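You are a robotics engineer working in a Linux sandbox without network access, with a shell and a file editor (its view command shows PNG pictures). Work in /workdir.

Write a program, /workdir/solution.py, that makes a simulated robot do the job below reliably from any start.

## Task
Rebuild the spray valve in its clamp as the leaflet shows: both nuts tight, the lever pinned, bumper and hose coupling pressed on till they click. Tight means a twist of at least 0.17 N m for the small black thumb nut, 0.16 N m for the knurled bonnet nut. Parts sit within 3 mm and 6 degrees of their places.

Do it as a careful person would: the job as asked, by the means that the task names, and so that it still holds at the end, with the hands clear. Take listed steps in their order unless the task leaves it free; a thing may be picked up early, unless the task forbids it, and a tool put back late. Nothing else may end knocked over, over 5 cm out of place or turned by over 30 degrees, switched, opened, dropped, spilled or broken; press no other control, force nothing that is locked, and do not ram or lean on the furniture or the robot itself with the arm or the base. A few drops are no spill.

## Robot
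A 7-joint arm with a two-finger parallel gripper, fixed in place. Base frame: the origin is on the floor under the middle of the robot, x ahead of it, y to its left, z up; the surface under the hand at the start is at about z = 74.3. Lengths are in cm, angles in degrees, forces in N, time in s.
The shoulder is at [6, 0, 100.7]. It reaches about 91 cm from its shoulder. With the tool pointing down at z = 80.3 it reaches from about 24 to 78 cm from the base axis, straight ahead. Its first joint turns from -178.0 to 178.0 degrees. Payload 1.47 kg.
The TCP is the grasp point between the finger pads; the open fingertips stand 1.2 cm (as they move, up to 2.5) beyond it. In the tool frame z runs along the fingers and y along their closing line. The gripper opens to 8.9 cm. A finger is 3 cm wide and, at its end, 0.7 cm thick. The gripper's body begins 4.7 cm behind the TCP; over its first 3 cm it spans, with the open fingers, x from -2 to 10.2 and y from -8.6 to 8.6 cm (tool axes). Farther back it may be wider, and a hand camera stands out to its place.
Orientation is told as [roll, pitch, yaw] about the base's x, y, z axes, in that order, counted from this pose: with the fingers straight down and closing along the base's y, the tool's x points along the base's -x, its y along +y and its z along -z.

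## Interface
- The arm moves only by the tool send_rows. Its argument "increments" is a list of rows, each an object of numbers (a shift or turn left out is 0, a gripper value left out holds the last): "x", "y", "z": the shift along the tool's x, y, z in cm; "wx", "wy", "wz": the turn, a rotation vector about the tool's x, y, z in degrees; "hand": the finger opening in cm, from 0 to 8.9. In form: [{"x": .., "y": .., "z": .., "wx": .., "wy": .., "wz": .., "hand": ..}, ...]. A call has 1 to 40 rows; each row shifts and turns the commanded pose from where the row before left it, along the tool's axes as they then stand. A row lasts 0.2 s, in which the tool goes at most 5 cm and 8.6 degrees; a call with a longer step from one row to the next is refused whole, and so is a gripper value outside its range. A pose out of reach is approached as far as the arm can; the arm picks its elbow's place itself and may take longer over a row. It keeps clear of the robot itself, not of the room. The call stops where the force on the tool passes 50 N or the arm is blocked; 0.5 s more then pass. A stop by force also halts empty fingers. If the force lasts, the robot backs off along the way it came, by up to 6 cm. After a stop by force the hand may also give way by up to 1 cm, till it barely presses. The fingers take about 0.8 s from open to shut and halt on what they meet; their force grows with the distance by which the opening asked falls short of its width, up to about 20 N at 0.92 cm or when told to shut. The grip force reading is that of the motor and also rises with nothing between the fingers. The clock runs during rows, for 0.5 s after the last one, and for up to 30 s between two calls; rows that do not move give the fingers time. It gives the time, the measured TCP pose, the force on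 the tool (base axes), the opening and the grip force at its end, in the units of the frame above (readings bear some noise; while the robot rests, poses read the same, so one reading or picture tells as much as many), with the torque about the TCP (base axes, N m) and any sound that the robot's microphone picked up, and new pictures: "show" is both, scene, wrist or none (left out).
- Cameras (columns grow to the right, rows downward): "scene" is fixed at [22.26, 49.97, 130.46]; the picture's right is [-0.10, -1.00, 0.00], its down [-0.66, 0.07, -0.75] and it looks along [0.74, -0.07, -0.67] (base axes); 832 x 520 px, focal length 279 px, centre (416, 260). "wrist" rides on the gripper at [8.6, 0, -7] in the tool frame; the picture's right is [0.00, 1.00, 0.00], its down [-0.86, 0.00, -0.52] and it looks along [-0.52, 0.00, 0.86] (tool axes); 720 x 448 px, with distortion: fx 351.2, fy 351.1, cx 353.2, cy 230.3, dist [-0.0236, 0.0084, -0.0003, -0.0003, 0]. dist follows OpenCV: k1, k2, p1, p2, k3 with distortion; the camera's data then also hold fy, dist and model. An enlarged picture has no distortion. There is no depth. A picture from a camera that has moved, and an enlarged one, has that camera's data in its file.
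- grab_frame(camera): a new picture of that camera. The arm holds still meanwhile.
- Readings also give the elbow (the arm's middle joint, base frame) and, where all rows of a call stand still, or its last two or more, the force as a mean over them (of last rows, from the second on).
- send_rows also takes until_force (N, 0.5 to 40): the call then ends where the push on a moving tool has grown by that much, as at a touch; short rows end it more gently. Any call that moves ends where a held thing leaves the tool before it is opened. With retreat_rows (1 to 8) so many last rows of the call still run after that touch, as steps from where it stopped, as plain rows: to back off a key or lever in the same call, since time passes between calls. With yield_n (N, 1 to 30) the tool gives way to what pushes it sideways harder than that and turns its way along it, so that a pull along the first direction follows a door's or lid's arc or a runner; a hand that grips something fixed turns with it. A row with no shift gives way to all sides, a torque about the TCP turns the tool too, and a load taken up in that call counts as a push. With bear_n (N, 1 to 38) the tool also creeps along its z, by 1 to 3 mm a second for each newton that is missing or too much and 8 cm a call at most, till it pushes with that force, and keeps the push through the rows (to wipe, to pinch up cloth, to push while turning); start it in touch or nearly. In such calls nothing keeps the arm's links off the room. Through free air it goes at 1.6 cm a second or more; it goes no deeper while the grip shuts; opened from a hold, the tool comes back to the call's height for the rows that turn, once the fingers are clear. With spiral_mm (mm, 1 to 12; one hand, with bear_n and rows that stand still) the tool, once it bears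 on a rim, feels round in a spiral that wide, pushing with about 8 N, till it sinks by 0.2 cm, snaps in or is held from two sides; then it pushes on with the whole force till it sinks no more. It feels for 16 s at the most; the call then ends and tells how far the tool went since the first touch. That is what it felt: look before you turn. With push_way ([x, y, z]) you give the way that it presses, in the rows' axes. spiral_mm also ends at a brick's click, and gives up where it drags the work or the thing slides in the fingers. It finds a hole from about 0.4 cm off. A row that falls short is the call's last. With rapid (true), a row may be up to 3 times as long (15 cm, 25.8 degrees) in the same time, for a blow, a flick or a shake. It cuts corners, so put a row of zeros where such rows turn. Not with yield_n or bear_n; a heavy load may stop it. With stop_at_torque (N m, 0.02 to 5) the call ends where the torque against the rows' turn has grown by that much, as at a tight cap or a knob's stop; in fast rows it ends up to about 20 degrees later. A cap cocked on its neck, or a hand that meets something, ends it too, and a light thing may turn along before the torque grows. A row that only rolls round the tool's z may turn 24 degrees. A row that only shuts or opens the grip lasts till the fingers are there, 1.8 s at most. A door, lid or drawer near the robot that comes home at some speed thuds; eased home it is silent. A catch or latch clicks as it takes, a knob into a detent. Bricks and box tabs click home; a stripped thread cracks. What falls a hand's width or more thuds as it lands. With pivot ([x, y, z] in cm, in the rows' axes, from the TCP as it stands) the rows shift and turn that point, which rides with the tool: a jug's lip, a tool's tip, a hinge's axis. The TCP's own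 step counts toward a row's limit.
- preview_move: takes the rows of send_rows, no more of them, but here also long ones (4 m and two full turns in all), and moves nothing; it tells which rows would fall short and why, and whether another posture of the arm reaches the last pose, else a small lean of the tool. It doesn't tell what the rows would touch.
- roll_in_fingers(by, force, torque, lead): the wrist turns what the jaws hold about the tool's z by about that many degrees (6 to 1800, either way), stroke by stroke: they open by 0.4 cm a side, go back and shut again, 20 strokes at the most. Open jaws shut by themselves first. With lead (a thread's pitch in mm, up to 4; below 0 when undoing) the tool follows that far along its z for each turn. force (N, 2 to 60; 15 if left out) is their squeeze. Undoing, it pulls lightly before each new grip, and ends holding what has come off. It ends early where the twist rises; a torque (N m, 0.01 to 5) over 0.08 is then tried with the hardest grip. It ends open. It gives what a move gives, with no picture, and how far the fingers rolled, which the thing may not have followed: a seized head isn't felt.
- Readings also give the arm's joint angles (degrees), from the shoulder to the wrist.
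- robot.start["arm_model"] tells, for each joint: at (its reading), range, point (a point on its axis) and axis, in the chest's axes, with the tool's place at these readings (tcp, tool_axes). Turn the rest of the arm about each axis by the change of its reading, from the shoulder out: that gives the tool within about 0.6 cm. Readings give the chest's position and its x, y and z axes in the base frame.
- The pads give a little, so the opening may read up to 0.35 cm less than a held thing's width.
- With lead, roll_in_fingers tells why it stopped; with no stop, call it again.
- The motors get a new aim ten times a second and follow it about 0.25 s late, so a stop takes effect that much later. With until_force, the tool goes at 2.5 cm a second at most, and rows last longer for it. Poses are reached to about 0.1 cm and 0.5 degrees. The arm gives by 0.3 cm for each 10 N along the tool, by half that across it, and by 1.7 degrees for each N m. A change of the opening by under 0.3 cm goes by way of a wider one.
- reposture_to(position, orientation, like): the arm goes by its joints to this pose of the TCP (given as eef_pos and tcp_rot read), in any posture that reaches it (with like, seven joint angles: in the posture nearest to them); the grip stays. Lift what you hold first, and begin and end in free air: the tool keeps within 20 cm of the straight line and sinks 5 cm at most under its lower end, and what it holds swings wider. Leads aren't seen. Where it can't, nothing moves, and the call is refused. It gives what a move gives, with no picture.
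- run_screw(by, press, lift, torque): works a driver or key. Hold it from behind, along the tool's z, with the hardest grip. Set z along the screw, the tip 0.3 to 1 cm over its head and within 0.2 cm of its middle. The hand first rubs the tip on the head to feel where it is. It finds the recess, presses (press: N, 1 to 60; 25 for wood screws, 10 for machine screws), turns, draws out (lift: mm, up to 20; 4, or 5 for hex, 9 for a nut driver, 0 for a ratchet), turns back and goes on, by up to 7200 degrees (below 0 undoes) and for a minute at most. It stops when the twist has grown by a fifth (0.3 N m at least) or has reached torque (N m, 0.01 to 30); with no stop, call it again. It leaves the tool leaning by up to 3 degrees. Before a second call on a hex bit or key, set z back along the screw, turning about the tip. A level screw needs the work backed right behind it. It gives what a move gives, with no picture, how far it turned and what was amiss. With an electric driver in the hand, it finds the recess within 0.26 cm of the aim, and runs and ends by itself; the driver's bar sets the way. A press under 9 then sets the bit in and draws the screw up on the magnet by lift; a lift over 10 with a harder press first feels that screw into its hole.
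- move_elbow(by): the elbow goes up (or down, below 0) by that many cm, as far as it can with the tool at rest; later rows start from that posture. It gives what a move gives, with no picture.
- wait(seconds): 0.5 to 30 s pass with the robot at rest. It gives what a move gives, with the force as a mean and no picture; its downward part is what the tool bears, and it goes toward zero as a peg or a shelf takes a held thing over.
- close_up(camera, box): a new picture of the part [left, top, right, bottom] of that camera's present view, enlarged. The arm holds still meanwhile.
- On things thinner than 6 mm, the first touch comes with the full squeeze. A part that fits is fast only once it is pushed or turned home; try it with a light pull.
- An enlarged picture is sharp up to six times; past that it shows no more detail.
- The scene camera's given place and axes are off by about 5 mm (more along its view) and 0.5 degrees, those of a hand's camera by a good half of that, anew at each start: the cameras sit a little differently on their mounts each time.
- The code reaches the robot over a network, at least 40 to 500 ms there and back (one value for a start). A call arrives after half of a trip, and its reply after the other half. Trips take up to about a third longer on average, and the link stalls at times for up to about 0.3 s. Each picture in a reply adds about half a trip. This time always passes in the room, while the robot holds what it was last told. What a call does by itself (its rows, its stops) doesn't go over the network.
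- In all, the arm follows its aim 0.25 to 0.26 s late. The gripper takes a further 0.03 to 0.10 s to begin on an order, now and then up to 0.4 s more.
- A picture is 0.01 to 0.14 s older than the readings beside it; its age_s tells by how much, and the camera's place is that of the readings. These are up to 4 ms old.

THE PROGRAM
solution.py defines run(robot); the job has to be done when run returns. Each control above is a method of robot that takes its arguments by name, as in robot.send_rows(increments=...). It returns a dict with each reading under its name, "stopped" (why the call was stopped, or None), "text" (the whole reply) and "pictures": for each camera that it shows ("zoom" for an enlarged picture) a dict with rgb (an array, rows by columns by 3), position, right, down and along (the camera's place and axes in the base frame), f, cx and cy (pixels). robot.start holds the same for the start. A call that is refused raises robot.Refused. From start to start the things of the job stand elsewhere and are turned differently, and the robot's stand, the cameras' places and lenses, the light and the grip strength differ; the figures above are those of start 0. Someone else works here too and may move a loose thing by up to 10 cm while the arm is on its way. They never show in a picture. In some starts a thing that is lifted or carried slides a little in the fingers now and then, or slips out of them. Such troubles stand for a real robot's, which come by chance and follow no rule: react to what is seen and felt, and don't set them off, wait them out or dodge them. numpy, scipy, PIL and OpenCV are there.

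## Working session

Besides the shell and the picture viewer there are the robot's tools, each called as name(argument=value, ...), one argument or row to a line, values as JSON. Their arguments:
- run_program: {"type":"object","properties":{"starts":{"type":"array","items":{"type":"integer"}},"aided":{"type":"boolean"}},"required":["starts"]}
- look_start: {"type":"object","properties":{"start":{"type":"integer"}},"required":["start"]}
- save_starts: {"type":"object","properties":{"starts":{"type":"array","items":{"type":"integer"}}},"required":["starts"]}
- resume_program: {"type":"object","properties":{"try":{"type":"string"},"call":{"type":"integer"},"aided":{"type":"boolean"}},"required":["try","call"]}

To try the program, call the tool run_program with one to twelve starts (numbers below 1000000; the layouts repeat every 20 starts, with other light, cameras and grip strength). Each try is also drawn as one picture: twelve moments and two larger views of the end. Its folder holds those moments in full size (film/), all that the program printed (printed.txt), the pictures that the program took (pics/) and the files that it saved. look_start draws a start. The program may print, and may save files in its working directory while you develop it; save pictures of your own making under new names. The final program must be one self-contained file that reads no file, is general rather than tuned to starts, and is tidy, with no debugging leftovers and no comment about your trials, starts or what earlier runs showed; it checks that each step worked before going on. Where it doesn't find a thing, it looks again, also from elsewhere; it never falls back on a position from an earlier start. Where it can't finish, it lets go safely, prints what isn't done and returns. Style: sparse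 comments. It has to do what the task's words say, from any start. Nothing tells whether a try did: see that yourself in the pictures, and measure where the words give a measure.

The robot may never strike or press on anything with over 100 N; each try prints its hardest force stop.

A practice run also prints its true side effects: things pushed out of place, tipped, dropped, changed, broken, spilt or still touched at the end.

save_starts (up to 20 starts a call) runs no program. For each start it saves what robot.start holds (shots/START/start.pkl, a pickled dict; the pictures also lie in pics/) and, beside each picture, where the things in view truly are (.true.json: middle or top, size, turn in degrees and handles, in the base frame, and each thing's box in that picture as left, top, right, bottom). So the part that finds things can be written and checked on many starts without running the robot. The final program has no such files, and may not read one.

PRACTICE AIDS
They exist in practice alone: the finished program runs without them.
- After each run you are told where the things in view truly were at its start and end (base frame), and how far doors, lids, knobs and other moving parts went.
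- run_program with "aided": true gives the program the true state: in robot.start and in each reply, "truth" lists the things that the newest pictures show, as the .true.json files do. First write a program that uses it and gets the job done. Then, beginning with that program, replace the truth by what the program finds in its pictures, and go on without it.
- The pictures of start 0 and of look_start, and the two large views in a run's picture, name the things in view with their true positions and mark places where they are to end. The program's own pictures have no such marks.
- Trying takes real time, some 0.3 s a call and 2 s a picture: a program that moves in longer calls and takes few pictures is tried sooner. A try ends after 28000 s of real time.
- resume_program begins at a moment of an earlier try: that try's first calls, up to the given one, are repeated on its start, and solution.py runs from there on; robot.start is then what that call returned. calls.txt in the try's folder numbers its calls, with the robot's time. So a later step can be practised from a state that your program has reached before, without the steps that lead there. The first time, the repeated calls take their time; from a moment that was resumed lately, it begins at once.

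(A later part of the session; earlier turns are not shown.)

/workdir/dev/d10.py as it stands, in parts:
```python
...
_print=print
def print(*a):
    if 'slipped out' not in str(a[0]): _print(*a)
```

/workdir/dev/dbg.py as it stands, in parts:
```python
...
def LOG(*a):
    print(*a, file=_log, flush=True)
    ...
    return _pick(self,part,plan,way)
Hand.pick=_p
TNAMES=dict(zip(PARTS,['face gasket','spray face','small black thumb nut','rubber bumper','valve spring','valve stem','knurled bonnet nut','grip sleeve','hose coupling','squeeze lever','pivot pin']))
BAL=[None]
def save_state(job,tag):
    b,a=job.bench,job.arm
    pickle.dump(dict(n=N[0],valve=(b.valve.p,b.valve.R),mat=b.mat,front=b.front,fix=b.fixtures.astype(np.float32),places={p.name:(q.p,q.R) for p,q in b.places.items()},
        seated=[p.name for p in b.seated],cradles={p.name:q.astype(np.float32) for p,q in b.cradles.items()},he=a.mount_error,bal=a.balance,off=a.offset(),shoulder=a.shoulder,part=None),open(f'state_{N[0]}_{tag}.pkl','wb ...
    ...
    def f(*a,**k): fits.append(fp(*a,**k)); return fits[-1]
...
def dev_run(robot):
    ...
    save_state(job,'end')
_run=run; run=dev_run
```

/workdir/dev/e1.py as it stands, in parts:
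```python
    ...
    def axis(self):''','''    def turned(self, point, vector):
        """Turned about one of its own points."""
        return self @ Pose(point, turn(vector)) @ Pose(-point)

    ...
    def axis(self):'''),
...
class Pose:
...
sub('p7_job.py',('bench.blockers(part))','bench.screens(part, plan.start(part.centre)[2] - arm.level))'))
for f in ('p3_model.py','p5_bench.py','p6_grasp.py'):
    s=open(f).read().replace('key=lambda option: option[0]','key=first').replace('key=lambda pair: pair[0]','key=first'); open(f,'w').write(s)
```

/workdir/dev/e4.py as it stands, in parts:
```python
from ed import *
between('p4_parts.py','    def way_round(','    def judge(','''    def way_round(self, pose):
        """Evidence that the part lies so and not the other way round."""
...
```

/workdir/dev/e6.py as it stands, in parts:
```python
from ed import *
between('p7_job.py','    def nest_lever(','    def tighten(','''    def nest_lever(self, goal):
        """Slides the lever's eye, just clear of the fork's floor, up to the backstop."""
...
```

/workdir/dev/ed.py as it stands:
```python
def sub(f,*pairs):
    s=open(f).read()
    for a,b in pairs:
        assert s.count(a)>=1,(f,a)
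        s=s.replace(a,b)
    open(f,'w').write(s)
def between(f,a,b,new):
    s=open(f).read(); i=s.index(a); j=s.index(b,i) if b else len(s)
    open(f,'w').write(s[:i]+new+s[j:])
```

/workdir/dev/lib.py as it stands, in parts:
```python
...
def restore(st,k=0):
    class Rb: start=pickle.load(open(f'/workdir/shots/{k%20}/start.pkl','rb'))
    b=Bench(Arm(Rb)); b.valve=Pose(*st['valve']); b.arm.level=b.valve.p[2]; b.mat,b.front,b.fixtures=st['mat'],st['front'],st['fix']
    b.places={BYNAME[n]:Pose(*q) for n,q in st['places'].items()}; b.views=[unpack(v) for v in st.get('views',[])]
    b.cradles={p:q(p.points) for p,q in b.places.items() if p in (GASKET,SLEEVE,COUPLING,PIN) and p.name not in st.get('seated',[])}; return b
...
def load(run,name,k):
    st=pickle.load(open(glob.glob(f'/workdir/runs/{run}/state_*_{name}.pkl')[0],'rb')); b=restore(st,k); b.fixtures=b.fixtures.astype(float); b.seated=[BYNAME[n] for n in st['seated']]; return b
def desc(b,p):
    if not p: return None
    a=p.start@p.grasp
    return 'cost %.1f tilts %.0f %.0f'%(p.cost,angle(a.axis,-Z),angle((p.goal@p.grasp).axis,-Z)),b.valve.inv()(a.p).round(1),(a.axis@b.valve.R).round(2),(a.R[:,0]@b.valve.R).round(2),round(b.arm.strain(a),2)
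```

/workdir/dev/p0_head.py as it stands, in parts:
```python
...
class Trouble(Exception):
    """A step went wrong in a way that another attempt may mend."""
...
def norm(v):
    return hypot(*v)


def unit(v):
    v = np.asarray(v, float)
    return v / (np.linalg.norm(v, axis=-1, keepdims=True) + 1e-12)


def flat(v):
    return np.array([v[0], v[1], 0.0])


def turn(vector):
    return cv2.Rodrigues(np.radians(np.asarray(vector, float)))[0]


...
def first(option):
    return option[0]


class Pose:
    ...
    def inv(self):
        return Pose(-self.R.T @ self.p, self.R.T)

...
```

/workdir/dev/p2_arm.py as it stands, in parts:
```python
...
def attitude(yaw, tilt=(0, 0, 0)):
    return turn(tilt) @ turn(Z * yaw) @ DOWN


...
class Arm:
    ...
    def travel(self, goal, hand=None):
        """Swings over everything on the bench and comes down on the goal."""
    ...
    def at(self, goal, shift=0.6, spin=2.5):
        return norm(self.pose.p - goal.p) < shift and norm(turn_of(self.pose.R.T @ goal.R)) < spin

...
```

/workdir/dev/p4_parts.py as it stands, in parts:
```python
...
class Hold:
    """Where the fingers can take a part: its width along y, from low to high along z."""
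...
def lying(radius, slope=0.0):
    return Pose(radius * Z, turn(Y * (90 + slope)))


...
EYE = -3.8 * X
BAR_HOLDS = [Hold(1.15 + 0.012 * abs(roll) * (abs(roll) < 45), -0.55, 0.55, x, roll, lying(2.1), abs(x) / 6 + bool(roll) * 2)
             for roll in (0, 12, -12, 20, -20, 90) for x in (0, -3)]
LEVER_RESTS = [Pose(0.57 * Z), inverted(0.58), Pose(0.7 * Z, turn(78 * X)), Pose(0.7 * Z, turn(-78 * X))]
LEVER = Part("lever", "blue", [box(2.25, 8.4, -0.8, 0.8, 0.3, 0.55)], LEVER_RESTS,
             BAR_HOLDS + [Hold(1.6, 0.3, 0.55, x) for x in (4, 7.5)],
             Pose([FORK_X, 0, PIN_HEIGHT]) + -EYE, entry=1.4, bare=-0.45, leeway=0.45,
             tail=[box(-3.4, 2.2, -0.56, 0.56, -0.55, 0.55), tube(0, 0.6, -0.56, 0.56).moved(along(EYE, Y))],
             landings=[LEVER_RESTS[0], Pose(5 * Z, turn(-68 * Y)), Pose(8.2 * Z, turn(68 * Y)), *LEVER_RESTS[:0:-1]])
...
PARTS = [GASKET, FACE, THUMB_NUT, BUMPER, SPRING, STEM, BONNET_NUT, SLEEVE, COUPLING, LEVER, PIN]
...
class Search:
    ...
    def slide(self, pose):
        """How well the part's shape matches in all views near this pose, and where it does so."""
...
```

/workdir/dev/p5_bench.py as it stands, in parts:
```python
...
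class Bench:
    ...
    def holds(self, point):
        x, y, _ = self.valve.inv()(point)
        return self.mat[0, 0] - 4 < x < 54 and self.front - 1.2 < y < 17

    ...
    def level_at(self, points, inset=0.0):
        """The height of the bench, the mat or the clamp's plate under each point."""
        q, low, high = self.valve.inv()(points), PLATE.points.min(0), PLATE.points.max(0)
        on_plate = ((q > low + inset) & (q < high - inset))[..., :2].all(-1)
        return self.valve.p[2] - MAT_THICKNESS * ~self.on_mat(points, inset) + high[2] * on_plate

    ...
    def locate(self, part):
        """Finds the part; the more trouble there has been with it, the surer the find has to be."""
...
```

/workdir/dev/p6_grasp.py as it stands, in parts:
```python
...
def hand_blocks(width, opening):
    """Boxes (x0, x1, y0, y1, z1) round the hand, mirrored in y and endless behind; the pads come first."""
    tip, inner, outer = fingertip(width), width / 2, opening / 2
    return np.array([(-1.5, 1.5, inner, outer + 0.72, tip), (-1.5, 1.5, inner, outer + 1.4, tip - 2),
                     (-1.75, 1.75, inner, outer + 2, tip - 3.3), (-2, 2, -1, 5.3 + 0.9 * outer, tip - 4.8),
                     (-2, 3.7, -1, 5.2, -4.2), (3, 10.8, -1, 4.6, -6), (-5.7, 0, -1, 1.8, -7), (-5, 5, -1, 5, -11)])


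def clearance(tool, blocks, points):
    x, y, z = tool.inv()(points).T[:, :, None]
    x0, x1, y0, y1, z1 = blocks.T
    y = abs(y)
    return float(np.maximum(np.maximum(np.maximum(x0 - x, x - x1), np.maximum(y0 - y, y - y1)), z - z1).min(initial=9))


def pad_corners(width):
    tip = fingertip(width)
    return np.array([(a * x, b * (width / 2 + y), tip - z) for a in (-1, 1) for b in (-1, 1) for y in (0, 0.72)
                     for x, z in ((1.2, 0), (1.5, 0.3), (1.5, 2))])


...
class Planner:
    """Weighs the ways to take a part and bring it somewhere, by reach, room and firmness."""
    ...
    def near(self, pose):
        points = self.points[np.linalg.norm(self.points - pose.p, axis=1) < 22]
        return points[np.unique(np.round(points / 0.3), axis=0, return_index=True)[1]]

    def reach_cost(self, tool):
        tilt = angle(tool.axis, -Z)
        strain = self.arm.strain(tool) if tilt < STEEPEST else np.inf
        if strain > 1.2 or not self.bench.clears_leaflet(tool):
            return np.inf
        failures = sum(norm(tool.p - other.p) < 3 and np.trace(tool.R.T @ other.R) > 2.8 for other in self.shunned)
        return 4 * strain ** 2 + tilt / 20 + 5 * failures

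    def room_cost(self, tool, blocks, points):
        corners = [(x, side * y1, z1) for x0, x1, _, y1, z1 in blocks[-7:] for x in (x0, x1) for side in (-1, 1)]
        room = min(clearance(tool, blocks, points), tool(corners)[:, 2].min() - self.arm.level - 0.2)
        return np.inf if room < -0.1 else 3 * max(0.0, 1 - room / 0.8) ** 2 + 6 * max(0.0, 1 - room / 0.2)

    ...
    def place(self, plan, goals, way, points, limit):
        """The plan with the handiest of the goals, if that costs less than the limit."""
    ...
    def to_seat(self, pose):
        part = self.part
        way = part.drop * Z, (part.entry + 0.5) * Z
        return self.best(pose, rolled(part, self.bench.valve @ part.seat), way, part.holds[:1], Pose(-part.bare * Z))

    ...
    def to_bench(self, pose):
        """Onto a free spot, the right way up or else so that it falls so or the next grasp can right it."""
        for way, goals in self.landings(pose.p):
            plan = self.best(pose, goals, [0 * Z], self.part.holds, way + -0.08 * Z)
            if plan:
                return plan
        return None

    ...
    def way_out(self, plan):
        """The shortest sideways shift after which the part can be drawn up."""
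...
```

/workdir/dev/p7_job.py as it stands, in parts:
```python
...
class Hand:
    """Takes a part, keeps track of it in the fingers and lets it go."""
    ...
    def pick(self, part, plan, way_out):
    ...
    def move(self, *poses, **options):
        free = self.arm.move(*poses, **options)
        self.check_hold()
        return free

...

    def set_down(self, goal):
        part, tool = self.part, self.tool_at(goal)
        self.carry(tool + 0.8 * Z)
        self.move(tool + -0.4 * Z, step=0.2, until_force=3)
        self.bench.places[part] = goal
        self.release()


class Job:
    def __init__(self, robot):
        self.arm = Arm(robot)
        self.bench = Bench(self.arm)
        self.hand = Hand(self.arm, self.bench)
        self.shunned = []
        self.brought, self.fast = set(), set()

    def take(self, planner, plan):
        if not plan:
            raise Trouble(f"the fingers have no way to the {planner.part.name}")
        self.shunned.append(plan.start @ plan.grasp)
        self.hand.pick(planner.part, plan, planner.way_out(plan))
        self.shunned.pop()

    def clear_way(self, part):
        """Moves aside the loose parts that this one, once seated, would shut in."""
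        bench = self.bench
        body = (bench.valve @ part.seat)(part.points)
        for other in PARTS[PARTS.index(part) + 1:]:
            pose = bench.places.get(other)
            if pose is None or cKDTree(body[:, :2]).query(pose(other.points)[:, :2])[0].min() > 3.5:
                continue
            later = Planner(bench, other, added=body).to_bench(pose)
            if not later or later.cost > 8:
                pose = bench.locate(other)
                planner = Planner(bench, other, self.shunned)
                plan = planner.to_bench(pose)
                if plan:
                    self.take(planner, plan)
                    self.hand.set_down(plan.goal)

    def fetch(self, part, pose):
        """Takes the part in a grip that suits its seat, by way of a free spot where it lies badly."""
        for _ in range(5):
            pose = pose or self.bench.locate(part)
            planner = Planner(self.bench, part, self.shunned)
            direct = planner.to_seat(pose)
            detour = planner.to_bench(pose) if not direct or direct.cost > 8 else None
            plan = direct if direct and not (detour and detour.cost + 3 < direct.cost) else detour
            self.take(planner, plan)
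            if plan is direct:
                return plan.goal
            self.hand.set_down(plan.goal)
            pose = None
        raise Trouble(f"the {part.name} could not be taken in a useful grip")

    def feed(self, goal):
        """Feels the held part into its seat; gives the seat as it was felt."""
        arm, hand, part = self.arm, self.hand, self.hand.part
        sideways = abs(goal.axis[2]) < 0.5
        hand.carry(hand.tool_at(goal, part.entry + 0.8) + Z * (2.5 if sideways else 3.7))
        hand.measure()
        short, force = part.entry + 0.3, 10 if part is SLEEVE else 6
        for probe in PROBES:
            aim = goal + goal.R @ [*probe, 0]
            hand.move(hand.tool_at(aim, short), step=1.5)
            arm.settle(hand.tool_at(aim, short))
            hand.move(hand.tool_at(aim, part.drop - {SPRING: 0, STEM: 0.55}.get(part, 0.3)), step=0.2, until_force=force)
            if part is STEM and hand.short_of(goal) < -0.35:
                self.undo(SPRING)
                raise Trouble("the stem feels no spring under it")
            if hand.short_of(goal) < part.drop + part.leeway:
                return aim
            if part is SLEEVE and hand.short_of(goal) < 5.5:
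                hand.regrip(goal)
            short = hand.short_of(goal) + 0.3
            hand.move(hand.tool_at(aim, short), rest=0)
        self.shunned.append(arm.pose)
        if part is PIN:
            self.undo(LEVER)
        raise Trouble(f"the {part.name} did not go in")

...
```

run_program(
  starts=[0,8,12,18],
  aided=true,
)

```text
start 0: the program crashed; ended at 2 s after 1 calls; force stops 0; side effects: none; picture: runs/032_start0/film.png
truly, at the start (base frame, cm): face gasket middle [33.4, 38.5, 74.5], turned -72.0 degrees; spray face middle [46.7, 44.0, 74.7], turned -87.0 degrees; valve spring middle [66.8, 29.4, 75.2], turned 121.0 degrees; valve stem middle [35.0, 12.5, 75.4], turned 58.0 degrees; grip sleeve middle [56.8, 11.6, 75.6], turned 45.0 degrees; squeeze lever middle [63.6, 19.6, 74.9], turned 173.0 degrees; pivot pin middle [47.4, 14.1, 76.1], turned -45.0 degrees; small black thumb nut middle [40.7, 13.7, 74.9], turned -33.0 degrees; rubber bumper middle [38.6, 53.3, 75.5], turned 161.0 degrees; knurled bonnet nut middle [39.0, 35.0, 75.0], turned 99.0 degrees; hose coupling middle [52.3, 5.7, 75.5], turned -135.0 degrees
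truly, at the end (base frame, cm): face gasket middle [33.4, 38.5, 74.5], turned -72.0 degrees; spray face middle [46.7, 44.0, 74.7], turned -87.0 degrees; valve spring middle [66.8, 29.4, 75.2], turned 121.0 degrees; valve stem middle [35.0, 12.5, 75.4], turned 58.0 degrees; grip sleeve middle [56.8, 11.6, 75.6], turned 45.0 degrees; squeeze lever middle [63.6, 19.6, 74.9], turned 173.0 degrees; pivot pin middle [47.4, 14.1, 76.1], turned -45.0 degrees; small black thumb nut middle [40.7, 13.7, 74.9], turned -33.0 degrees; rubber bumper middle [38.6, 53.3, 75.5], turned 161.0 degrees; knurled bonnet nut middle [39.0, 35.0, 75.0], turned 99.0 degrees; hose coupling middle [52.3, 5.7, 75.5], turned -135.0 degrees; spray valve leaflet middle [72.1, 44.5, 87.3], turned -40.0 degrees
Traceback (most recent call last):
  File "solution.py", line 1966, in dev_run
    job=begin(robot); job.bench.find_valve=job.bench.find_valve_done=lambda:None
  File "solution.py", line 1918, in begin
    job=Job(robot); BAL[0]=job.arm; job.bench.find_valve(); FRAME[0]=job.bench.valve; job.bench.survey(); return job
                                    ~~~~~~~~~~~~~~~~~~~~^^
  File "solution.py", line 1067, in find_valve
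    view = arm.look(place, place + 42 * Z - 8 * unit(flat(place - arm.shoulder)), slack=5)
  File "solution.py", line 645, in look
    self.travel(self.within_reach(self.camera_pose(target, eye, slack)), hand=OPEN)
    ~~~~~~~~~~~^^^^^^^^^^^^^^^^^^^^^^^^^^^^^^^^^^^^^^^^^^^^^^^^^^^^^^^^^^^^^^^^^^^^
  File "solution.py", line 587, in travel
    self.reposture(above)
    ~~~~~~~~~~~~~~^^^^^^^
  File "solution.py", line 573, in reposture
    self.call("reposture_to", position=(pose.p - self.offset()).tolist(), like=like,
    ~~~~~~~~~^^^^^^^^^^^^^^^^^^^^^^^^^^^^^^^^^^^^^^^^^^^^^^^^^^^^^^^^^^^^^^^^^^^^^^^
  File "solution.py", line 1878, in _logged
    LOG(N[0], reply['time'], name[:4], str(opts).replace("'increments': ", '').replace("'", ''), q.p, round(yaw, 1), tilt[:2].round(1), 'F', (self.force @ FRAME[0].R).round(1), 'Mz', reply['moment'][2], 'w', self.opening, reply['gripper_force'], np.round(self.joints).astype(int).tolist(), self.stopped or '', extra or '')
    ~~~^^^^^^^^^^^^^^^^^^^^^^^^^^^^^^^^^^^^^^^^^^^^^^^^^^^^^^^^^^^^^^^^^^^^^^^^^^^^^^^^^^^^^^^^^^^^^^^^^^^^^^^^^^^^^^^^^^^^^^^^^^^^^^^^^^^^^^^^^^^^^^^^^^^^^^^^^^^^^^^^^^^^^^^^^^^^^^^^^^^^^^^^^^^^^^^^^^^^^^^^^^^^^^^^^^^^^^^^^^^^^^^^^^^^^^^^^^^^^^^^^^^^^^^^^^^^^^^^^^^^^^^^^^^^^^^^^^^^^^^^^^^^^^^^^^^^^^^^^^^^^^^^^^^^^^^^^^^
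  File "solution.py", line 1867, in LOG
    print(*a, file=_log, flush=True)
    ~~~~~^^^^^^^^^^^^^^^^^^^^^^^^^^^
TypeError: print() got an unexpected keyword argument 'file'

start 8: the program crashed; ended at 4 s after 1 calls; force stops 0; side effects: none; picture: runs/032_start8/film.png
truly, at the start (base frame, cm): face gasket middle [40.5, 39.9, 74.5], turned -18.0 degrees; spray face middle [66.1, 43.4, 74.7], turned -65.0 degrees; valve spring middle [28.1, 43.1, 74.9], turned -67.0 degrees; valve stem middle [56.9, 50.7, 75.7], turned 107.0 degrees; grip sleeve middle [67.4, 22.2, 75.6], turned 45.0 degrees; squeeze lever middle [55.4, 33.8, 74.9], turned -126.0 degrees; pivot pin middle [58.1, 24.8, 76.1], turned -45.0 degrees; small black thumb nut middle [49.1, 35.6, 74.9], turned 158.0 degrees; rubber bumper middle [43.0, 50.1, 75.5], turned 32.0 degrees; knurled bonnet nut middle [56.0, 16.3, 74.9], turned 58.0 degrees; hose coupling middle [62.9, 16.3, 75.5], turned -135.0 degrees
truly, at the end (base frame, cm): face gasket middle [40.5, 39.9, 74.5], turned -18.0 degrees; spray face middle [66.1, 43.4, 74.7], turned -65.0 degrees; valve spring middle [28.1, 43.1, 74.9], turned -67.0 degrees; valve stem middle [56.9, 50.7, 75.7], turned 107.0 degrees; grip sleeve middle [67.4, 22.2, 75.6], turned 45.0 degrees; squeeze lever middle [55.4, 33.8, 74.9], turned -126.0 degrees; pivot pin middle [58.1, 24.8, 76.1], turned -45.0 degrees; small black thumb nut middle [49.1, 35.6, 74.9], turned 158.0 degrees; rubber bumper middle [43.0, 50.1, 75.5], turned 32.0 degrees; knurled bonnet nut middle [56.0, 16.3, 74.9], turned 58.0 degrees; hose coupling middle [62.9, 16.3, 75.5], turned -135.0 degrees; spray valve leaflet middle [76.5, 62.6, 87.3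], turned -43.0 degrees
Traceback (most recent call last):
  File "solution.py", line 1966, in dev_run
    job=begin(robot); job.bench.find_valve=job.bench.find_valve_done=lambda:None
  File "solution.py", line 1918, in begin
    job=Job(robot); BAL[0]=job.arm; job.bench.find_valve(); FRAME[0]=job.bench.valve; job.bench.survey(); return job
                                    ~~~~~~~~~~~~~~~~~~~~^^
  File "solution.py", line 1067, in find_valve
    view = arm.look(place, place + 42 * Z - 8 * unit(flat(place - arm.shoulder)), slack=5)
  File "solution.py", line 645, in look
    self.travel(self.within_reach(self.camera_pose(target, eye, slack)), hand=OPEN)
    ~~~~~~~~~~~^^^^^^^^^^^^^^^^^^^^^^^^^^^^^^^^^^^^^^^^^^^^^^^^^^^^^^^^^^^^^^^^^^^^
  File "solution.py", line 587, in travel
    self.reposture(above)
    ~~~~~~~~~~~~~~^^^^^^^
  File "solution.py", line 573, in reposture
    self.call("reposture_to", position=(pose.p - self.offset()).tolist(), like=like,
    ~~~~~~~~~^^^^^^^^^^^^^^^^^^^^^^^^^^^^^^^^^^^^^^^^^^^^^^^^^^^^^^^^^^^^^^^^^^^^^^^
  File "solution.py", line 1878, in _logged
    LOG(N[0], reply['time'], name[:4], str(opts).replace("'increments': ", '').replace("'", ''), q.p, round(yaw, 1), tilt[:2].round(1), 'F', (self.force @ FRAME[0].R).round(1), 'Mz', reply['moment'][2], 'w', self.opening, reply['gripper_force'], np.round(self.joints).astype(int).tolist(), self.stopped or '', extra or '')
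    ~~~^^^^^^^^^^^^^^^^^^^^^^^^^^^^^^^^^^^^^^^^^^^^^^^^^^^^^^^^^^^^^^^^^^^^^^^^^^^^^^^^^^^^^^^^^^^^^^^^^^^^^^^^^^^^^^^^^^^^^^^^^^^^^^^^^^^^^^^^^^^^^^^^^^^^^^^^^^^^^^^^^^^^^^^^^^^^^^^^^^^^^^^^^^^^^^^^^^^^^^^^^^^^^^^^^^^^^^^^^^^^^^^^^^^^^^^^^^^^^^^^^^^^^^^^^^^^^^^^^^^^^^^^^^^^^^^^^^^^^^^^^^^^^^^^^^^^^^^^^^^^^^^^^^^^^^^^^^^
  File "solution.py", line 1867, in LOG
    print(*a, file=_log, flush=True)
    ~~~~~^^^^^^^^^^^^^^^^^^^^^^^^^^^
TypeError: print() got an unexpected keyword argument 'file'

start 12: the program crashed; ended at 3 s after 1 calls; force stops 0; side effects: none; picture: runs/032_start12/film.png
truly, at the start (base frame, cm): face gasket middle [43.7, 42.5, 74.5], turned -35.0 degrees; spray face middle [49.9, 22.2, 74.7], turned -137.0 degrees; valve spring middle [52.9, 15.1, 74.9], turned -103.0 degrees; valve stem middle [50.2, 45.8, 75.7], turned 133.0 degrees; grip sleeve middle [67.4, 22.2, 75.6], turned 45.0 degrees; squeeze lever middle [66.3, 38.2, 74.9], turned 61.0 degrees; pivot pin middle [58.1, 24.8, 76.1], turned -45.0 degrees; small black thumb nut middle [26.4, 41.1, 74.6], turned 1.0 degrees; rubber bumper middle [54.6, 61.5, 75.5], turned 25.0 degrees; knurled bonnet nut middle [34.3, 32.7, 74.7], turned 166.0 degrees; hose coupling middle [62.9, 16.3, 75.5], turned -135.0 degrees
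truly, at the end (base frame, cm): face gasket middle [43.7, 42.5, 74.5], turned -35.0 degrees; spray face middle [49.9, 22.2, 74.7], turned -137.0 degrees; valve spring middle [52.9, 15.1, 74.9], turned -103.0 degrees; valve stem middle [50.2, 45.8, 75.7], turned 133.0 degrees; grip sleeve middle [67.4, 22.2, 75.6], turned 45.0 degrees; squeeze lever middle [66.3, 38.2, 74.9], turned 61.0 degrees; pivot pin middle [58.1, 24.8, 76.1], turned -45.0 degrees; small black thumb nut middle [26.4, 41.1, 74.6], turned 1.0 degrees; rubber bumper middle [54.6, 61.5, 75.5], turned 25.0 degrees; knurled bonnet nut middle [34.3, 32.7, 74.7], turned 166.0 degrees; hose coupling middle [62.9, 16.3, 75.5], turned -135.0 degrees
Traceback (most recent call last):
  File "solution.py", line 1966, in dev_run
    job=begin(robot); job.bench.find_valve=job.bench.find_valve_done=lambda:None
  File "solution.py", line 1918, in begin
    job=Job(robot); BAL[0]=job.arm; job.bench.find_valve(); FRAME[0]=job.bench.valve; job.bench.survey(); return job
                                    ~~~~~~~~~~~~~~~~~~~~^^
  File "solution.py", line 1067, in find_valve
    view = arm.look(place, place + 42 * Z - 8 * unit(flat(place - arm.shoulder)), slack=5)
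  File "solution.py", line 645, in look
    self.travel(self.within_reach(self.camera_pose(target, eye, slack)), hand=OPEN)
    ~~~~~~~~~~~^^^^^^^^^^^^^^^^^^^^^^^^^^^^^^^^^^^^^^^^^^^^^^^^^^^^^^^^^^^^^^^^^^^^
  File "solution.py", line 587, in travel
    self.reposture(above)
    ~~~~~~~~~~~~~~^^^^^^^
  File "solution.py", line 573, in reposture
    self.call("reposture_to", position=(pose.p - self.offset()).tolist(), like=like,
    ~~~~~~~~~^^^^^^^^^^^^^^^^^^^^^^^^^^^^^^^^^^^^^^^^^^^^^^^^^^^^^^^^^^^^^^^^^^^^^^^
  File "solution.py", line 1878, in _logged
    LOG(N[0], reply['time'], name[:4], str(opts).replace("'increments': ", '').replace("'", ''), q.p, round(yaw, 1), tilt[:2].round(1), 'F', (self.force @ FRAME[0].R).round(1), 'Mz', reply['moment'][2], 'w', self.opening, reply['gripper_force'], np.round(self.joints).astype(int).tolist(), self.stopped or '', extra or '')
    ~~~^^^^^^^^^^^^^^^^^^^^^^^^^^^^^^^^^^^^^^^^^^^^^^^^^^^^^^^^^^^^^^^^^^^^^^^^^^^^^^^^^^^^^^^^^^^^^^^^^^^^^^^^^^^^^^^^^^^^^^^^^^^^^^^^^^^^^^^^^^^^^^^^^^^^^^^^^^^^^^^^^^^^^^^^^^^^^^^^^^^^^^^^^^^^^^^^^^^^^^^^^^^^^^^^^^^^^^^^^^^^^^^^^^^^^^^^^^^^^^^^^^^^^^^^^^^^^^^^^^^^^^^^^^^^^^^^^^^^^^^^^^^^^^^^^^^^^^^^^^^^^^^^^^^^^^^^^^^
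  File "solution.py", line 1867, in LOG
    print(*a, file=_log, flush=True)
    ~~~~~^^^^^^^^^^^^^^^^^^^^^^^^^^^
TypeError: print() got an unexpected keyword argument 'file'

start 18: the program crashed; ended at 3 s after 1 calls; force stops 0; side effects: none; picture: runs/032_start18/film.png
truly, at the start (base frame, cm): face gasket middle [55.3, 6.8, 74.5], turned -104.0 degrees; spray face middle [40.9, -2.2, 74.7], turned -26.0 degrees; valve spring middle [68.7, -3.2, 75.2], turned 81.0 degrees; valve stem middle [65.2, 3.4, 75.7], turned -176.0 degrees; grip sleeve middle [53.4, -27.0, 75.6], turned 0.0 degrees; squeeze lever middle [66.4, -27.3, 74.9], turned 139.0 degrees; pivot pin middle [48.6, -18.5, 76.1], turned -90.0 degrees; small black thumb nut middle [54.0, -4.9, 74.9], turned -137.0 degrees; rubber bumper middle [39.2, 14.9, 75.4], turned 69.0 degrees; knurled bonnet nut middle [39.5, -15.5, 74.7], turned -174.0 degrees; hose coupling middle [46.0, -27.9, 75.5], turned 180.0 degrees
truly, at the end (base frame, cm): face gasket middle [55.3, 6.8, 74.5], turned -104.0 degrees; spray face middle [40.9, -2.2, 74.7], turned -26.0 degrees; valve spring middle [68.7, -3.2, 75.2], turned 81.0 degrees; grip sleeve middle [53.4, -27.0, 75.6], turned 0.0 degrees; squeeze lever middle [66.4, -27.3, 74.9], turned 139.0 degrees; pivot pin middle [48.6, -18.5, 76.1], turned -90.0 degrees; small black thumb nut middle [54.0, -4.9, 74.9], turned -137.0 degrees; rubber bumper middle [39.2, 14.9, 75.4], turned 69.0 degrees; knurled bonnet nut middle [39.5, -15.5, 74.7], turned -174.0 degrees; hose coupling middle [46.0, -27.9, 75.5], turned 180.0 degrees; spray valve leaflet middle [86.7, -7.1, 87.3], turned -92.0 degrees
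Traceback (most recent call last):
  File "solution.py", line 1966, in dev_run
    job=begin(robot); job.bench.find_valve=job.bench.find_valve_done=lambda:None
  File "solution.py", line 1918, in begin
    job=Job(robot); BAL[0]=job.arm; job.bench.find_valve(); FRAME[0]=job.bench.valve; job.bench.survey(); return job
                                    ~~~~~~~~~~~~~~~~~~~~^^
  File "solution.py", line 1067, in find_valve
    view = arm.look(place, place + 42 * Z - 8 * unit(flat(place - arm.shoulder)), slack=5)
  File "solution.py", line 645, in look
    self.travel(self.within_reach(self.camera_pose(target, eye, slack)), hand=OPEN)
    ~~~~~~~~~~~^^^^^^^^^^^^^^^^^^^^^^^^^^^^^^^^^^^^^^^^^^^^^^^^^^^^^^^^^^^^^^^^^^^^
  File "solution.py", line 587, in travel
    self.reposture(above)
    ~~~~~~~~~~~~~~^^^^^^^
  File "solution.py", line 573, in reposture
    self.call("reposture_to", position=(pose.p - self.offset()).tolist(), like=like,
    ~~~~~~~~~^^^^^^^^^^^^^^^^^^^^^^^^^^^^^^^^^^^^^^^^^^^^^^^^^^^^^^^^^^^^^^^^^^^^^^^
  File "solution.py", line 1878, in _logged
    LOG(N[0], reply['time'], name[:4], str(opts).replace("'increments': ", '').replace("'", ''), q.p, round(yaw, 1), tilt[:2].round(1), 'F', (self.force @ FRAME[0].R).round(1), 'Mz', reply['moment'][2], 'w', self.opening, reply['gripper_force'], np.round(self.joints).astype(int).tolist(), self.stopped or '', extra or '')
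    ~~~^^^^^^^^^^^^^^^^^^^^^^^^^^^^^^^^^^^^^^^^^^^^^^^^^^^^^^^^^^^^^^^^^^^^^^^^^^^^^^^^^^^^^^^^^^^^^^^^^^^^^^^^^^^^^^^^^^^^^^^^^^^^^^^^^^^^^^^^^^^^^^^^^^^^^^^^^^^^^^^^^^^^^^^^^^^^^^^^^^^^^^^^^^^^^^^^^^^^^^^^^^^^^^^^^^^^^^^^^^^^^^^^^^^^^^^^^^^^^^^^^^^^^^^^^^^^^^^^^^^^^^^^^^^^^^^^^^^^^^^^^^^^^^^^^^^^^^^^^^^^^^^^^^^^^^^^^^^
  File "solution.py", line 1867, in LOG
    print(*a, file=_log, flush=True)
    ~~~~~^^^^^^^^^^^^^^^^^^^^^^^^^^^
TypeError: print() got an unexpected keyword argument 'file'
```

```bash
cd /workdir/dev; python3 - <<'E'
from ed import *
sub('d10.py',('def print(*a):','def print(*a,**k):'),("if 'slipped out' not in str(a[0]): _print(*a)","if k or 'slipped out' not in str(a[0]): _print(*a,**k)"))
sub('dbg.py',('_run=run; run=dev_run','''def safe_run(robot):
    import traceback
    try: dev_run(robot)
    except Exception as e: print('CRASH',repr(e),[(f.name,f.lineno) for f in traceback.extract_tb(e.__traceback__)][-6:])
_run=run; run=safe_run'''))
E
cat p[0-9]_*.py > ../solution.py
```

```text
(no output)
```

run_program(
  starts=[106,129],
)

```text
start 106: the program ran to its end; ended at 1021 s after 467 calls; force stops 0; side effects: none; picture: runs/033_start106/film.png
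truly, at the start (base frame, cm): face gasket middle [46.7, -8.4, 74.5], turned -73.0 degrees; spray face middle [67.8, -19.6, 74.7], turned 119.0 degrees; valve spring middle [55.6, 3.3, 74.9], turned 146.0 degrees; valve stem middle [32.6, -39.2, 75.4], turned 161.0 degrees; grip sleeve middle [48.4, -42.0, 75.6], turned 0.0 degrees; squeeze lever middle [51.7, -27.6, 74.9], turned 67.0 degrees; pivot pin middle [43.6, -33.5, 76.1], turned -90.0 degrees; small black thumb nut middle [34.5, -9.3, 74.6], turned -19.0 degrees; rubber bumper middle [61.8, -1.8, 75.5], turned 18.0 degrees; knurled bonnet nut middle [52.4, -58.5, 74.7], turned 127.0 degrees; hose coupling middle [41.0, -42.9, 75.5], turned 180.0 degrees
truly, at the end (base frame, cm): face gasket middle [56.9, -12.5, 81.5], turned -17.0 degrees; spray face middle [57.0, -12.5, 82.2], turned -128.0 degrees; grip sleeve middle [56.9, -28.1, 78.8], turned 0.0 degrees; squeeze lever middle [56.9, -23.7, 83.2], turned -90.0 degrees; pivot pin middle [56.8, -17.9, 83.3], turned -90.0 degrees; small black thumb nut middle [56.9, -12.5, 83.3], turned 40.0 degrees; rubber bumper middle [56.9, -12.5, 81.6], turned 165.0 degrees; knurled bonnet nut middle [56.9, -22.5, 81.0], turned -5.0 degrees; hose coupling middle [56.9, -33.2, 78.8], turned -164.0 degrees; spray valve leaflet middle [85.1, -25.6, 87.3], turned -96.0 degrees
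Trouble: the fingers did not close on the spray face.
The valve is rebuilt.

start 129: the program ran to its end; ended at 1082 s after 461 calls; force stops 0; side effects: none; picture: runs/033_start129/film.png
truly, at the start (base frame, cm): face gasket middle [46.5, 33.2, 75.0], turned -51.0 degrees; spray face middle [41.5, 16.7, 74.4], turned 102.0 degrees; valve spring middle [55.7, 33.2, 75.2], turned 165.0 degrees; valve stem middle [67.0, 39.5, 75.7], turned -15.0 degrees; grip sleeve middle [74.5, 8.0, 75.6], turned 45.0 degrees; squeeze lever middle [85.3, 9.1, 74.6], turned 100.0 degrees; pivot pin middle [65.1, 10.6, 76.1], turned -45.0 degrees; small black thumb nut middle [58.0, 28.2, 74.9], turned 120.0 degrees; rubber bumper middle [69.4, 16.9, 75.5], turned -52.0 degrees; knurled bonnet nut middle [51.2, 40.8, 75.0], turned 33.0 degrees; hose coupling middle [69.9, 2.1, 75.5], turned -135.0 degrees
truly, at the end (base frame, cm): spray face middle [59.6, 34.9, 82.2], turned 71.0 degrees; valve stem middle [66.8, 27.9, 81.3], turned -56.0 degrees; grip sleeve middle [70.7, 23.9, 78.8], turned 44.0 degrees; squeeze lever middle [86.0, 9.2, 74.6], turned 95.0 degrees; pivot pin middle [65.1, 10.6, 76.1], turned -45.0 degrees; small black thumb nut middle [59.7, 34.9, 83.3], turned -180.0 degrees; rubber bumper middle [59.7, 34.9, 81.6], turned -40.0 degrees; knurled bonnet nut middle [66.8, 27.9, 81.0], turned 87.0 degrees; hose coupling middle [74.3, 20.3, 78.8], turned 44.0 degrees; spray valve leaflet middle [86.0, 44.9, 87.3], turned -42.0 degrees
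Trouble: the thumb nut slipped out.
Trouble: the fingers did not close on the lever.
Trouble: the fingers have no way to the lever.
Trouble: the fingers have no way to the lever.
Trouble: the fingers have no way to the lever.
Trouble: the fingers have no way to the lever.
Trouble: the fingers have no way to the lever.
Trouble: the fingers have no way to the lever.
Trouble: the fingers have no way to the lever.
Trouble: the fingers have no way to the lever.
Trouble: the fingers have no way to the lever.
Trouble: the fingers have no way to the lever.
Trouble: the fingers have no way to the lever.
Stopped: the lever would not go into its place. Not done: lever, pin.
```

```bash
cd /workdir/dev; cat > e7.py <<'E'
from ed import *
s=open('p6_grasp.py').read().rstrip('\n')+'''

    def slides(self, pose):
        """The ways in which the part can slide to more room or within easier reach, as (gain, way, length)."""
        bench, body, middle = self.bench, pose(self.part.points), pose(self.part.points).mean(0)
        feet = body[body[:, 2] < body[:, 2].min() + 0.2]
        points = self.near(pose)
        beside = cKDTree(points[points[:, 2] > feet[:, 2].max()])

        def ease(point):
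            room = min(cKDTree(points[:, :2]).query(point[:2])[0], self.part.extent + 4, 13 - bench.valve.inv()(point)[1])
            return room - 0.6 * max(0.0, abs(norm(flat(point - self.arm.shoulder)) - 50) - 14)

        gap, level = min(0.3, beside.query(body)[0].min() - 0.1), max(bench.level_at(feet).max(), feet[:, 2].min())
        for way in (bench.valve.R @ turn(Z * bearing) @ X for bearing in range(0, 360, 30)):
            length = 0
            while (length < 6 and beside.query(body + way * (length + 0.5))[0].min() > gap
                   and bench.level_at(feet + way * (length + 0.5)).max() < level + 0.15
                   and bench.holds(middle + way * (length + 6))):
                length += 0.5
            if length >= 1.5:
                yield ease(middle + way * length) - ease(middle), way, length

    def stroke(self, pose):
        """Where the shut fingertips begin and end a stroke that slides the part to a better place."""
        body, points, blocks = pose(self.part.points), self.near(pose), hand_blocks(0, 0)
        middle, best = body.mean(0), (np.inf, None)
        attitudes = [attitude(yaw, turn(Z * bearing) @ X * tilt) for yaw in range(0, 360, 45)
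                     for tilt in (0, 15, 30, 45, 58) for bearing in range(0, 360 if tilt else 1, 45)]
        for (gain, way, length), R in product(sorted(self.slides(pose), key=first)[::-1], attitudes):
            corners = pad_corners(0) @ R.T
            tip = corners[corners[:, 2] < corners[:, 2].min() + 0.3].mean(0) * [1, 1, 0] + corners[:, 2].min() * Z
            track = middle + np.arange(-2.5, length)[:, None] * way
            height = max(self.bench.level_at(track, -1.2).max(), body[:, 2].min()) + 0.12
            touch = Pose(flat(middle) + height * Z - tip, R)
            cost = -gain + self.reach_cost(touch)
            if cost > best[0] or height > body[:, 2].max() - 0.2:
                continue
            back = next((s for s in np.arange(1, 9, 0.5) if clearance(touch + -s * way, blocks, body) > 0.4), None)
            if back:
                tools = [touch + s * way for s in np.linspace(-back, length + 0.6 - back, 4)]
                cost = -gain + max(self.reach_cost(tool) + self.room_cost(tool, blocks, points) for tool in tools)
                best = min(best, (cost, (tools[0], tools[-1])), key=first)
        return best[1]
'''
open('p6_grasp.py','w').write(s)
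between('p4_parts.py','BAR_HOLDS = ','LEVER_RESTS =','''BAR_HOLDS = [Hold(1.15, -0.55, 0.55, x, roll, lying(2.1), abs(x) / 6 + roll / 45) for roll in (0, 90) for x in (0, -3)]
''')
sub('p7_job.py',('''    def set_down(self''','''    def slide(self, part, start, end):
        arm = self.arm
        arm.travel(start + -start.axis * 5, hand=0)
        arm.move(start, step=0.5, until_force=4)
        if arm.at(start):
            arm.move(end, step=0.3, until_force=6)
            self.bench.places[part] += flat(arm.pose.p - start.p) * 0.85
            arm.move(arm.pose + -0.4 * unit(end.p - start.p), rest=0)
        arm.move(arm.pose + -arm.pose.axis * 4, step=1.5)

    def set_down(self'''))
between('p7_job.py','    def take(','    def clear_way(','''    def take(self, planner, plan):
        self.shunned.append(plan.start @ plan.grasp)
        self.misses += 1
        self.hand.pick(planner.part, plan, planner.way_out(plan))
        self.shunned.pop()
        self.misses = 0

''')
between('p7_job.py','    def fetch(','    def feed(','''    def fetch(self, part, pose):
        """Takes the part in a grip that suits its seat; where it lies badly, it is moved first."""
        for _ in range(5):
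            pose = pose or self.bench.locate(part)
            planner = Planner(self.bench, part, self.shunned)
            direct = planner.to_seat(pose)
            detour = planner.to_bench(pose) if not direct or direct.cost > 8 else None
            plan = direct if direct and not (detour and detour.cost + 3 < direct.cost) else detour
            stroke = planner.stroke(pose) if not plan or self.misses > 2 else None
            if stroke:
                self.shunned.append(stroke[0])
                self.misses = 1
                self.hand.slide(part, *stroke)
            elif plan:
                self.take(planner, plan)
                if plan is direct:
                    return plan.goal
                self.hand.set_down(plan.goal)
            else:
                raise Trouble(f"the fingers have no way to the {part.name}")
            pose = None
        raise Trouble(f"the {part.name} could not be taken in a useful grip")

''')
sub('p7_job.py',('''        self.shunned = []
''','''        self.shunned, self.misses = [], 0
'''))
sub('dbg.py',('Hand.pick=_p\n','''Hand.pick=_p
_sl=Hand.slide
def _s2(self,part,a,b):
    LOG('  # plan stroke',part.name,FRAME[0].inv()(a.p),'by',(b.p-a.p)@FRAME[0].R,'axis',a.axis@FRAME[0].R); return _sl(self,part,a,b)
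Hand.slide=_s2
'''))
E
python3 e7.py; cat t4.py | head -30; cat > t22.py <<'E'
from lib import *
import time
from multiprocessing import Pool
def run(k):
    b=restore(pickle.load(open(f'st/{k}.pkl','rb')),k); pose=b.places[LEVER]
    for p in PARTS[:9]: b.places[p]=b.valve@p.seat
    pl=Planner(b,LEVER); d=pl.to_seat(pose); o=[k,desc(b,d) and desc(b,d)[0]]
    if not d or d.cost>8:
        e=pl.to_bench(pose); t=time.time(); s=pl.stroke(pose); o+=[e and desc(b,e)[0],s and (b.valve.inv()(s[0].p).round(1),((s[1].p-s[0].p)@b.valve.R).round(1),(s[0].axis@b.valve.R).round(2)),round(time.time()-t,1)]
    return o
for o in Pool(2).map(run,range(20)): print(*o)
E
export OPENBLAS_NUM_THREADS=1; python3 t22.py
```

```text
from lib import *
import time,os
from multiprocessing import Pool
cv2.setNumThreads(1)
def state(k):
    f=f'/workdir/dev/st/{k}.pkl'
    if not os.path.exists(f):
        b=mkbench(k); b.take_stock()
        pickle.dump(dict(valve=(b.valve.p,b.valve.R),mat=b.mat,front=b.front,fix=b.fixtures,places={p.name:(q.p,q.R) for p,q in b.places.items()}),open(f,'wb'))
    return restore(pickle.load(open(f,'rb')),k)
def run(k):
    b=state(k); out=[]; t=time.time()
    for part in PARTS:
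        if part not in b.places: out.append('none'); continue
        pose=b.places[part]
        if part is not GASKET:
            ax=pose.axis if abs(pose.axis[2])<.5 else Z
            pose=Pose(pose.p,swing(pose.axis,unit(flat(ax)) if ax is not Z else Z)@pose.R)
        pl=Planner(b,part); p=pl.to_seat(pose); tag=''
        if p is None or p.cost>9: tag='R%.0f:'%(p.cost if p else 99); p=pl.to_bench(pose)
        if p is not None and norm(pl.way_out(p))>0 and part is not PIN: tag+='W%.0f:'%norm(pl.way_out(p))
        if p is None: out.append(part.name[:6]+' X')
        else:
            a,g=p.start@p.grasp,p.goal@p.grasp
            out.append(tag+f'{p.cost:.1f}'+(f'({part.name[:6]} {angle(a.axis,-Z):.0f}/{angle(g.axis,-Z):.0f})' if angle(a.axis,-Z)+angle(g.axis,-Z)>25 or p.cost>4 or tag else ''))
        b.places[part]=b.valve@part.seat; b.seated.append(part)
    return f'{k}: '+' '.join(out)+f' t{time.time()-t:.1f}'
if __name__=='__main__':
    os.makedirs('st',exist_ok=True)
    print('\n'.join(Pool(2).map(run,range(20))))
0 cost 0.9 tilts 3 0
1 cost 0.9 tilts 4 0
2 cost 1.3 tilts 7 0
3 cost 3.4 tilts 11 10
4 cost 5.0 tilts 1 0
5 cost 0.9 tilts 4 0
6 cost 16.5 tilts 55 55 cost 4.6 tilts 7 5 (array([17.3, -3. ,  2.8]), array([-3.3, -5.7,  0. ]), array([-0.18,  0.18, -0.97])) 1.9
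7 cost 2.9 tilts 17 15
8 cost 8.8 tilts 17 15 cost 0.8 tilts 8 0 (array([14.8, -4.2,  2.9]), array([-3.3, -5.7,  0. ]), array([-0.18,  0.18, -0.97])) 1.2
9 None None (array([38.8,  1.2,  2.5]), array([-2.8, -4.8,  0. ]), array([ 0.  ,  0.85, -0.53])) 0.9
10 cost 7.4 tilts 41 40
11 None cost 7.3 tilts 33 30 (array([31.3,  7.2,  2.5]), array([ 3.3, -5.7,  0. ]), array([ 0.,  0., -1.])) 0.8
12 None cost 3.0 tilts 6 5 None 16.6
13 cost 7.0 tilts 15 15
14 None cost 19.5 tilts 59 57 (array([11.5, 12.8,  2.7]), array([ 5.7, -3.3,  0. ]), array([ 0.35,  0.35, -0.87])) 2.2
15 cost 1.2 tilts 5 0
16 cost 2.2 tilts 5 5
17 cost 3.1 tilts 6 0
18 cost 0.8 tilts 2 0
19 None cost 6.2 tilts 51 57 (array([ 11. , -18.4,   2.8]), array([-1.6, -2.7,  0. ]), array([-0.26,  0.  , -0.97])) 1.3
```

```bash
cd /workdir/dev; wc -l p[0-9]_*.py; ls; cat mk.sh; cat lg.sh
```

```text
  193 p0_head.py
  244 p1_vision.py
  211 p2_arm.py
  101 p3_model.py
  283 p4_parts.py
  315 p5_bench.py
  248 p6_grasp.py
  326 p7_job.py
 1921 total
ba1.py
bak1
base0.py
c1.py
c2.py
d0.py
d1.py
d10.py
d2.py
d3.py
d4.py
d5.py
d6.py
d7.py
d8.py
d9.py
dbg.py
e1.py
e2.py
e3.py
e4.py
e5.py
e6.py
e7.py
ed.py
g1.py
lg.sh
lib.py
m1.py
m2.py
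m3.py
m4.py
m5.py
m6.py
m7.py
m8.py
m9.py
meas.py
mk.sh
mont.py
p0_head.py
p1_vision.py
p2_arm.py
p3_model.py
p4_parts.py
p5_bench.py
p6_grasp.py
p7_job.py
pr.out
prof.py
st
t1.py
t10.py
t11.py
t12.py
t13.py
t14.py
t15.py
t16.py
t17.py
t18.py
t19.py
t2.py
t20.py
t21.py
t22.py
t3.py
t4.py
t5.py
t6.py
t7.py
t8.py
t9.py
view.py
x1.npy
x6.npy
#!/bin/bash
# mk.sh script [state.pkl]
cd /workdir/dev; cat p[0-9]_*.py dbg.py $1 > ../solution.py
if [ -n "$2" ]; then python3 -c "
import base64,zlib,sys
print('STATE=%r'%base64.b64encode(zlib.compress(open('$2','rb').read())).decode())" >> ../solution.py; fi
python3 -c "import ast;ast.parse(open('../solution.py').read())"
#!/bin/bash
# lg.sh run from [to]
awk -v a=$2 -v b=${3:-99999} '{ if ($1+0>0) n=$1+0; if (n>=a && n<=b) print }' /workdir/runs/$1/log.txt | grep -v -E '^[0-9]+ close_up|^(time|eef_pos|tcp_rot|contact_force|moment|grip_width|gripper_force|joint angles|elbow|chest)' | sed -e "s/ {position.*} \[/ [/" -e "s/{'mean force'[^}]*}//" -e 's/  */ /g' -e 's/\[ /[/g' | if [ -z "$J" ]; then sed -E 's/ \[(-?[0-9]+, ){6}-?[0-9]+\]//'; else cat; fi | cut -c1-${W:-230}
```

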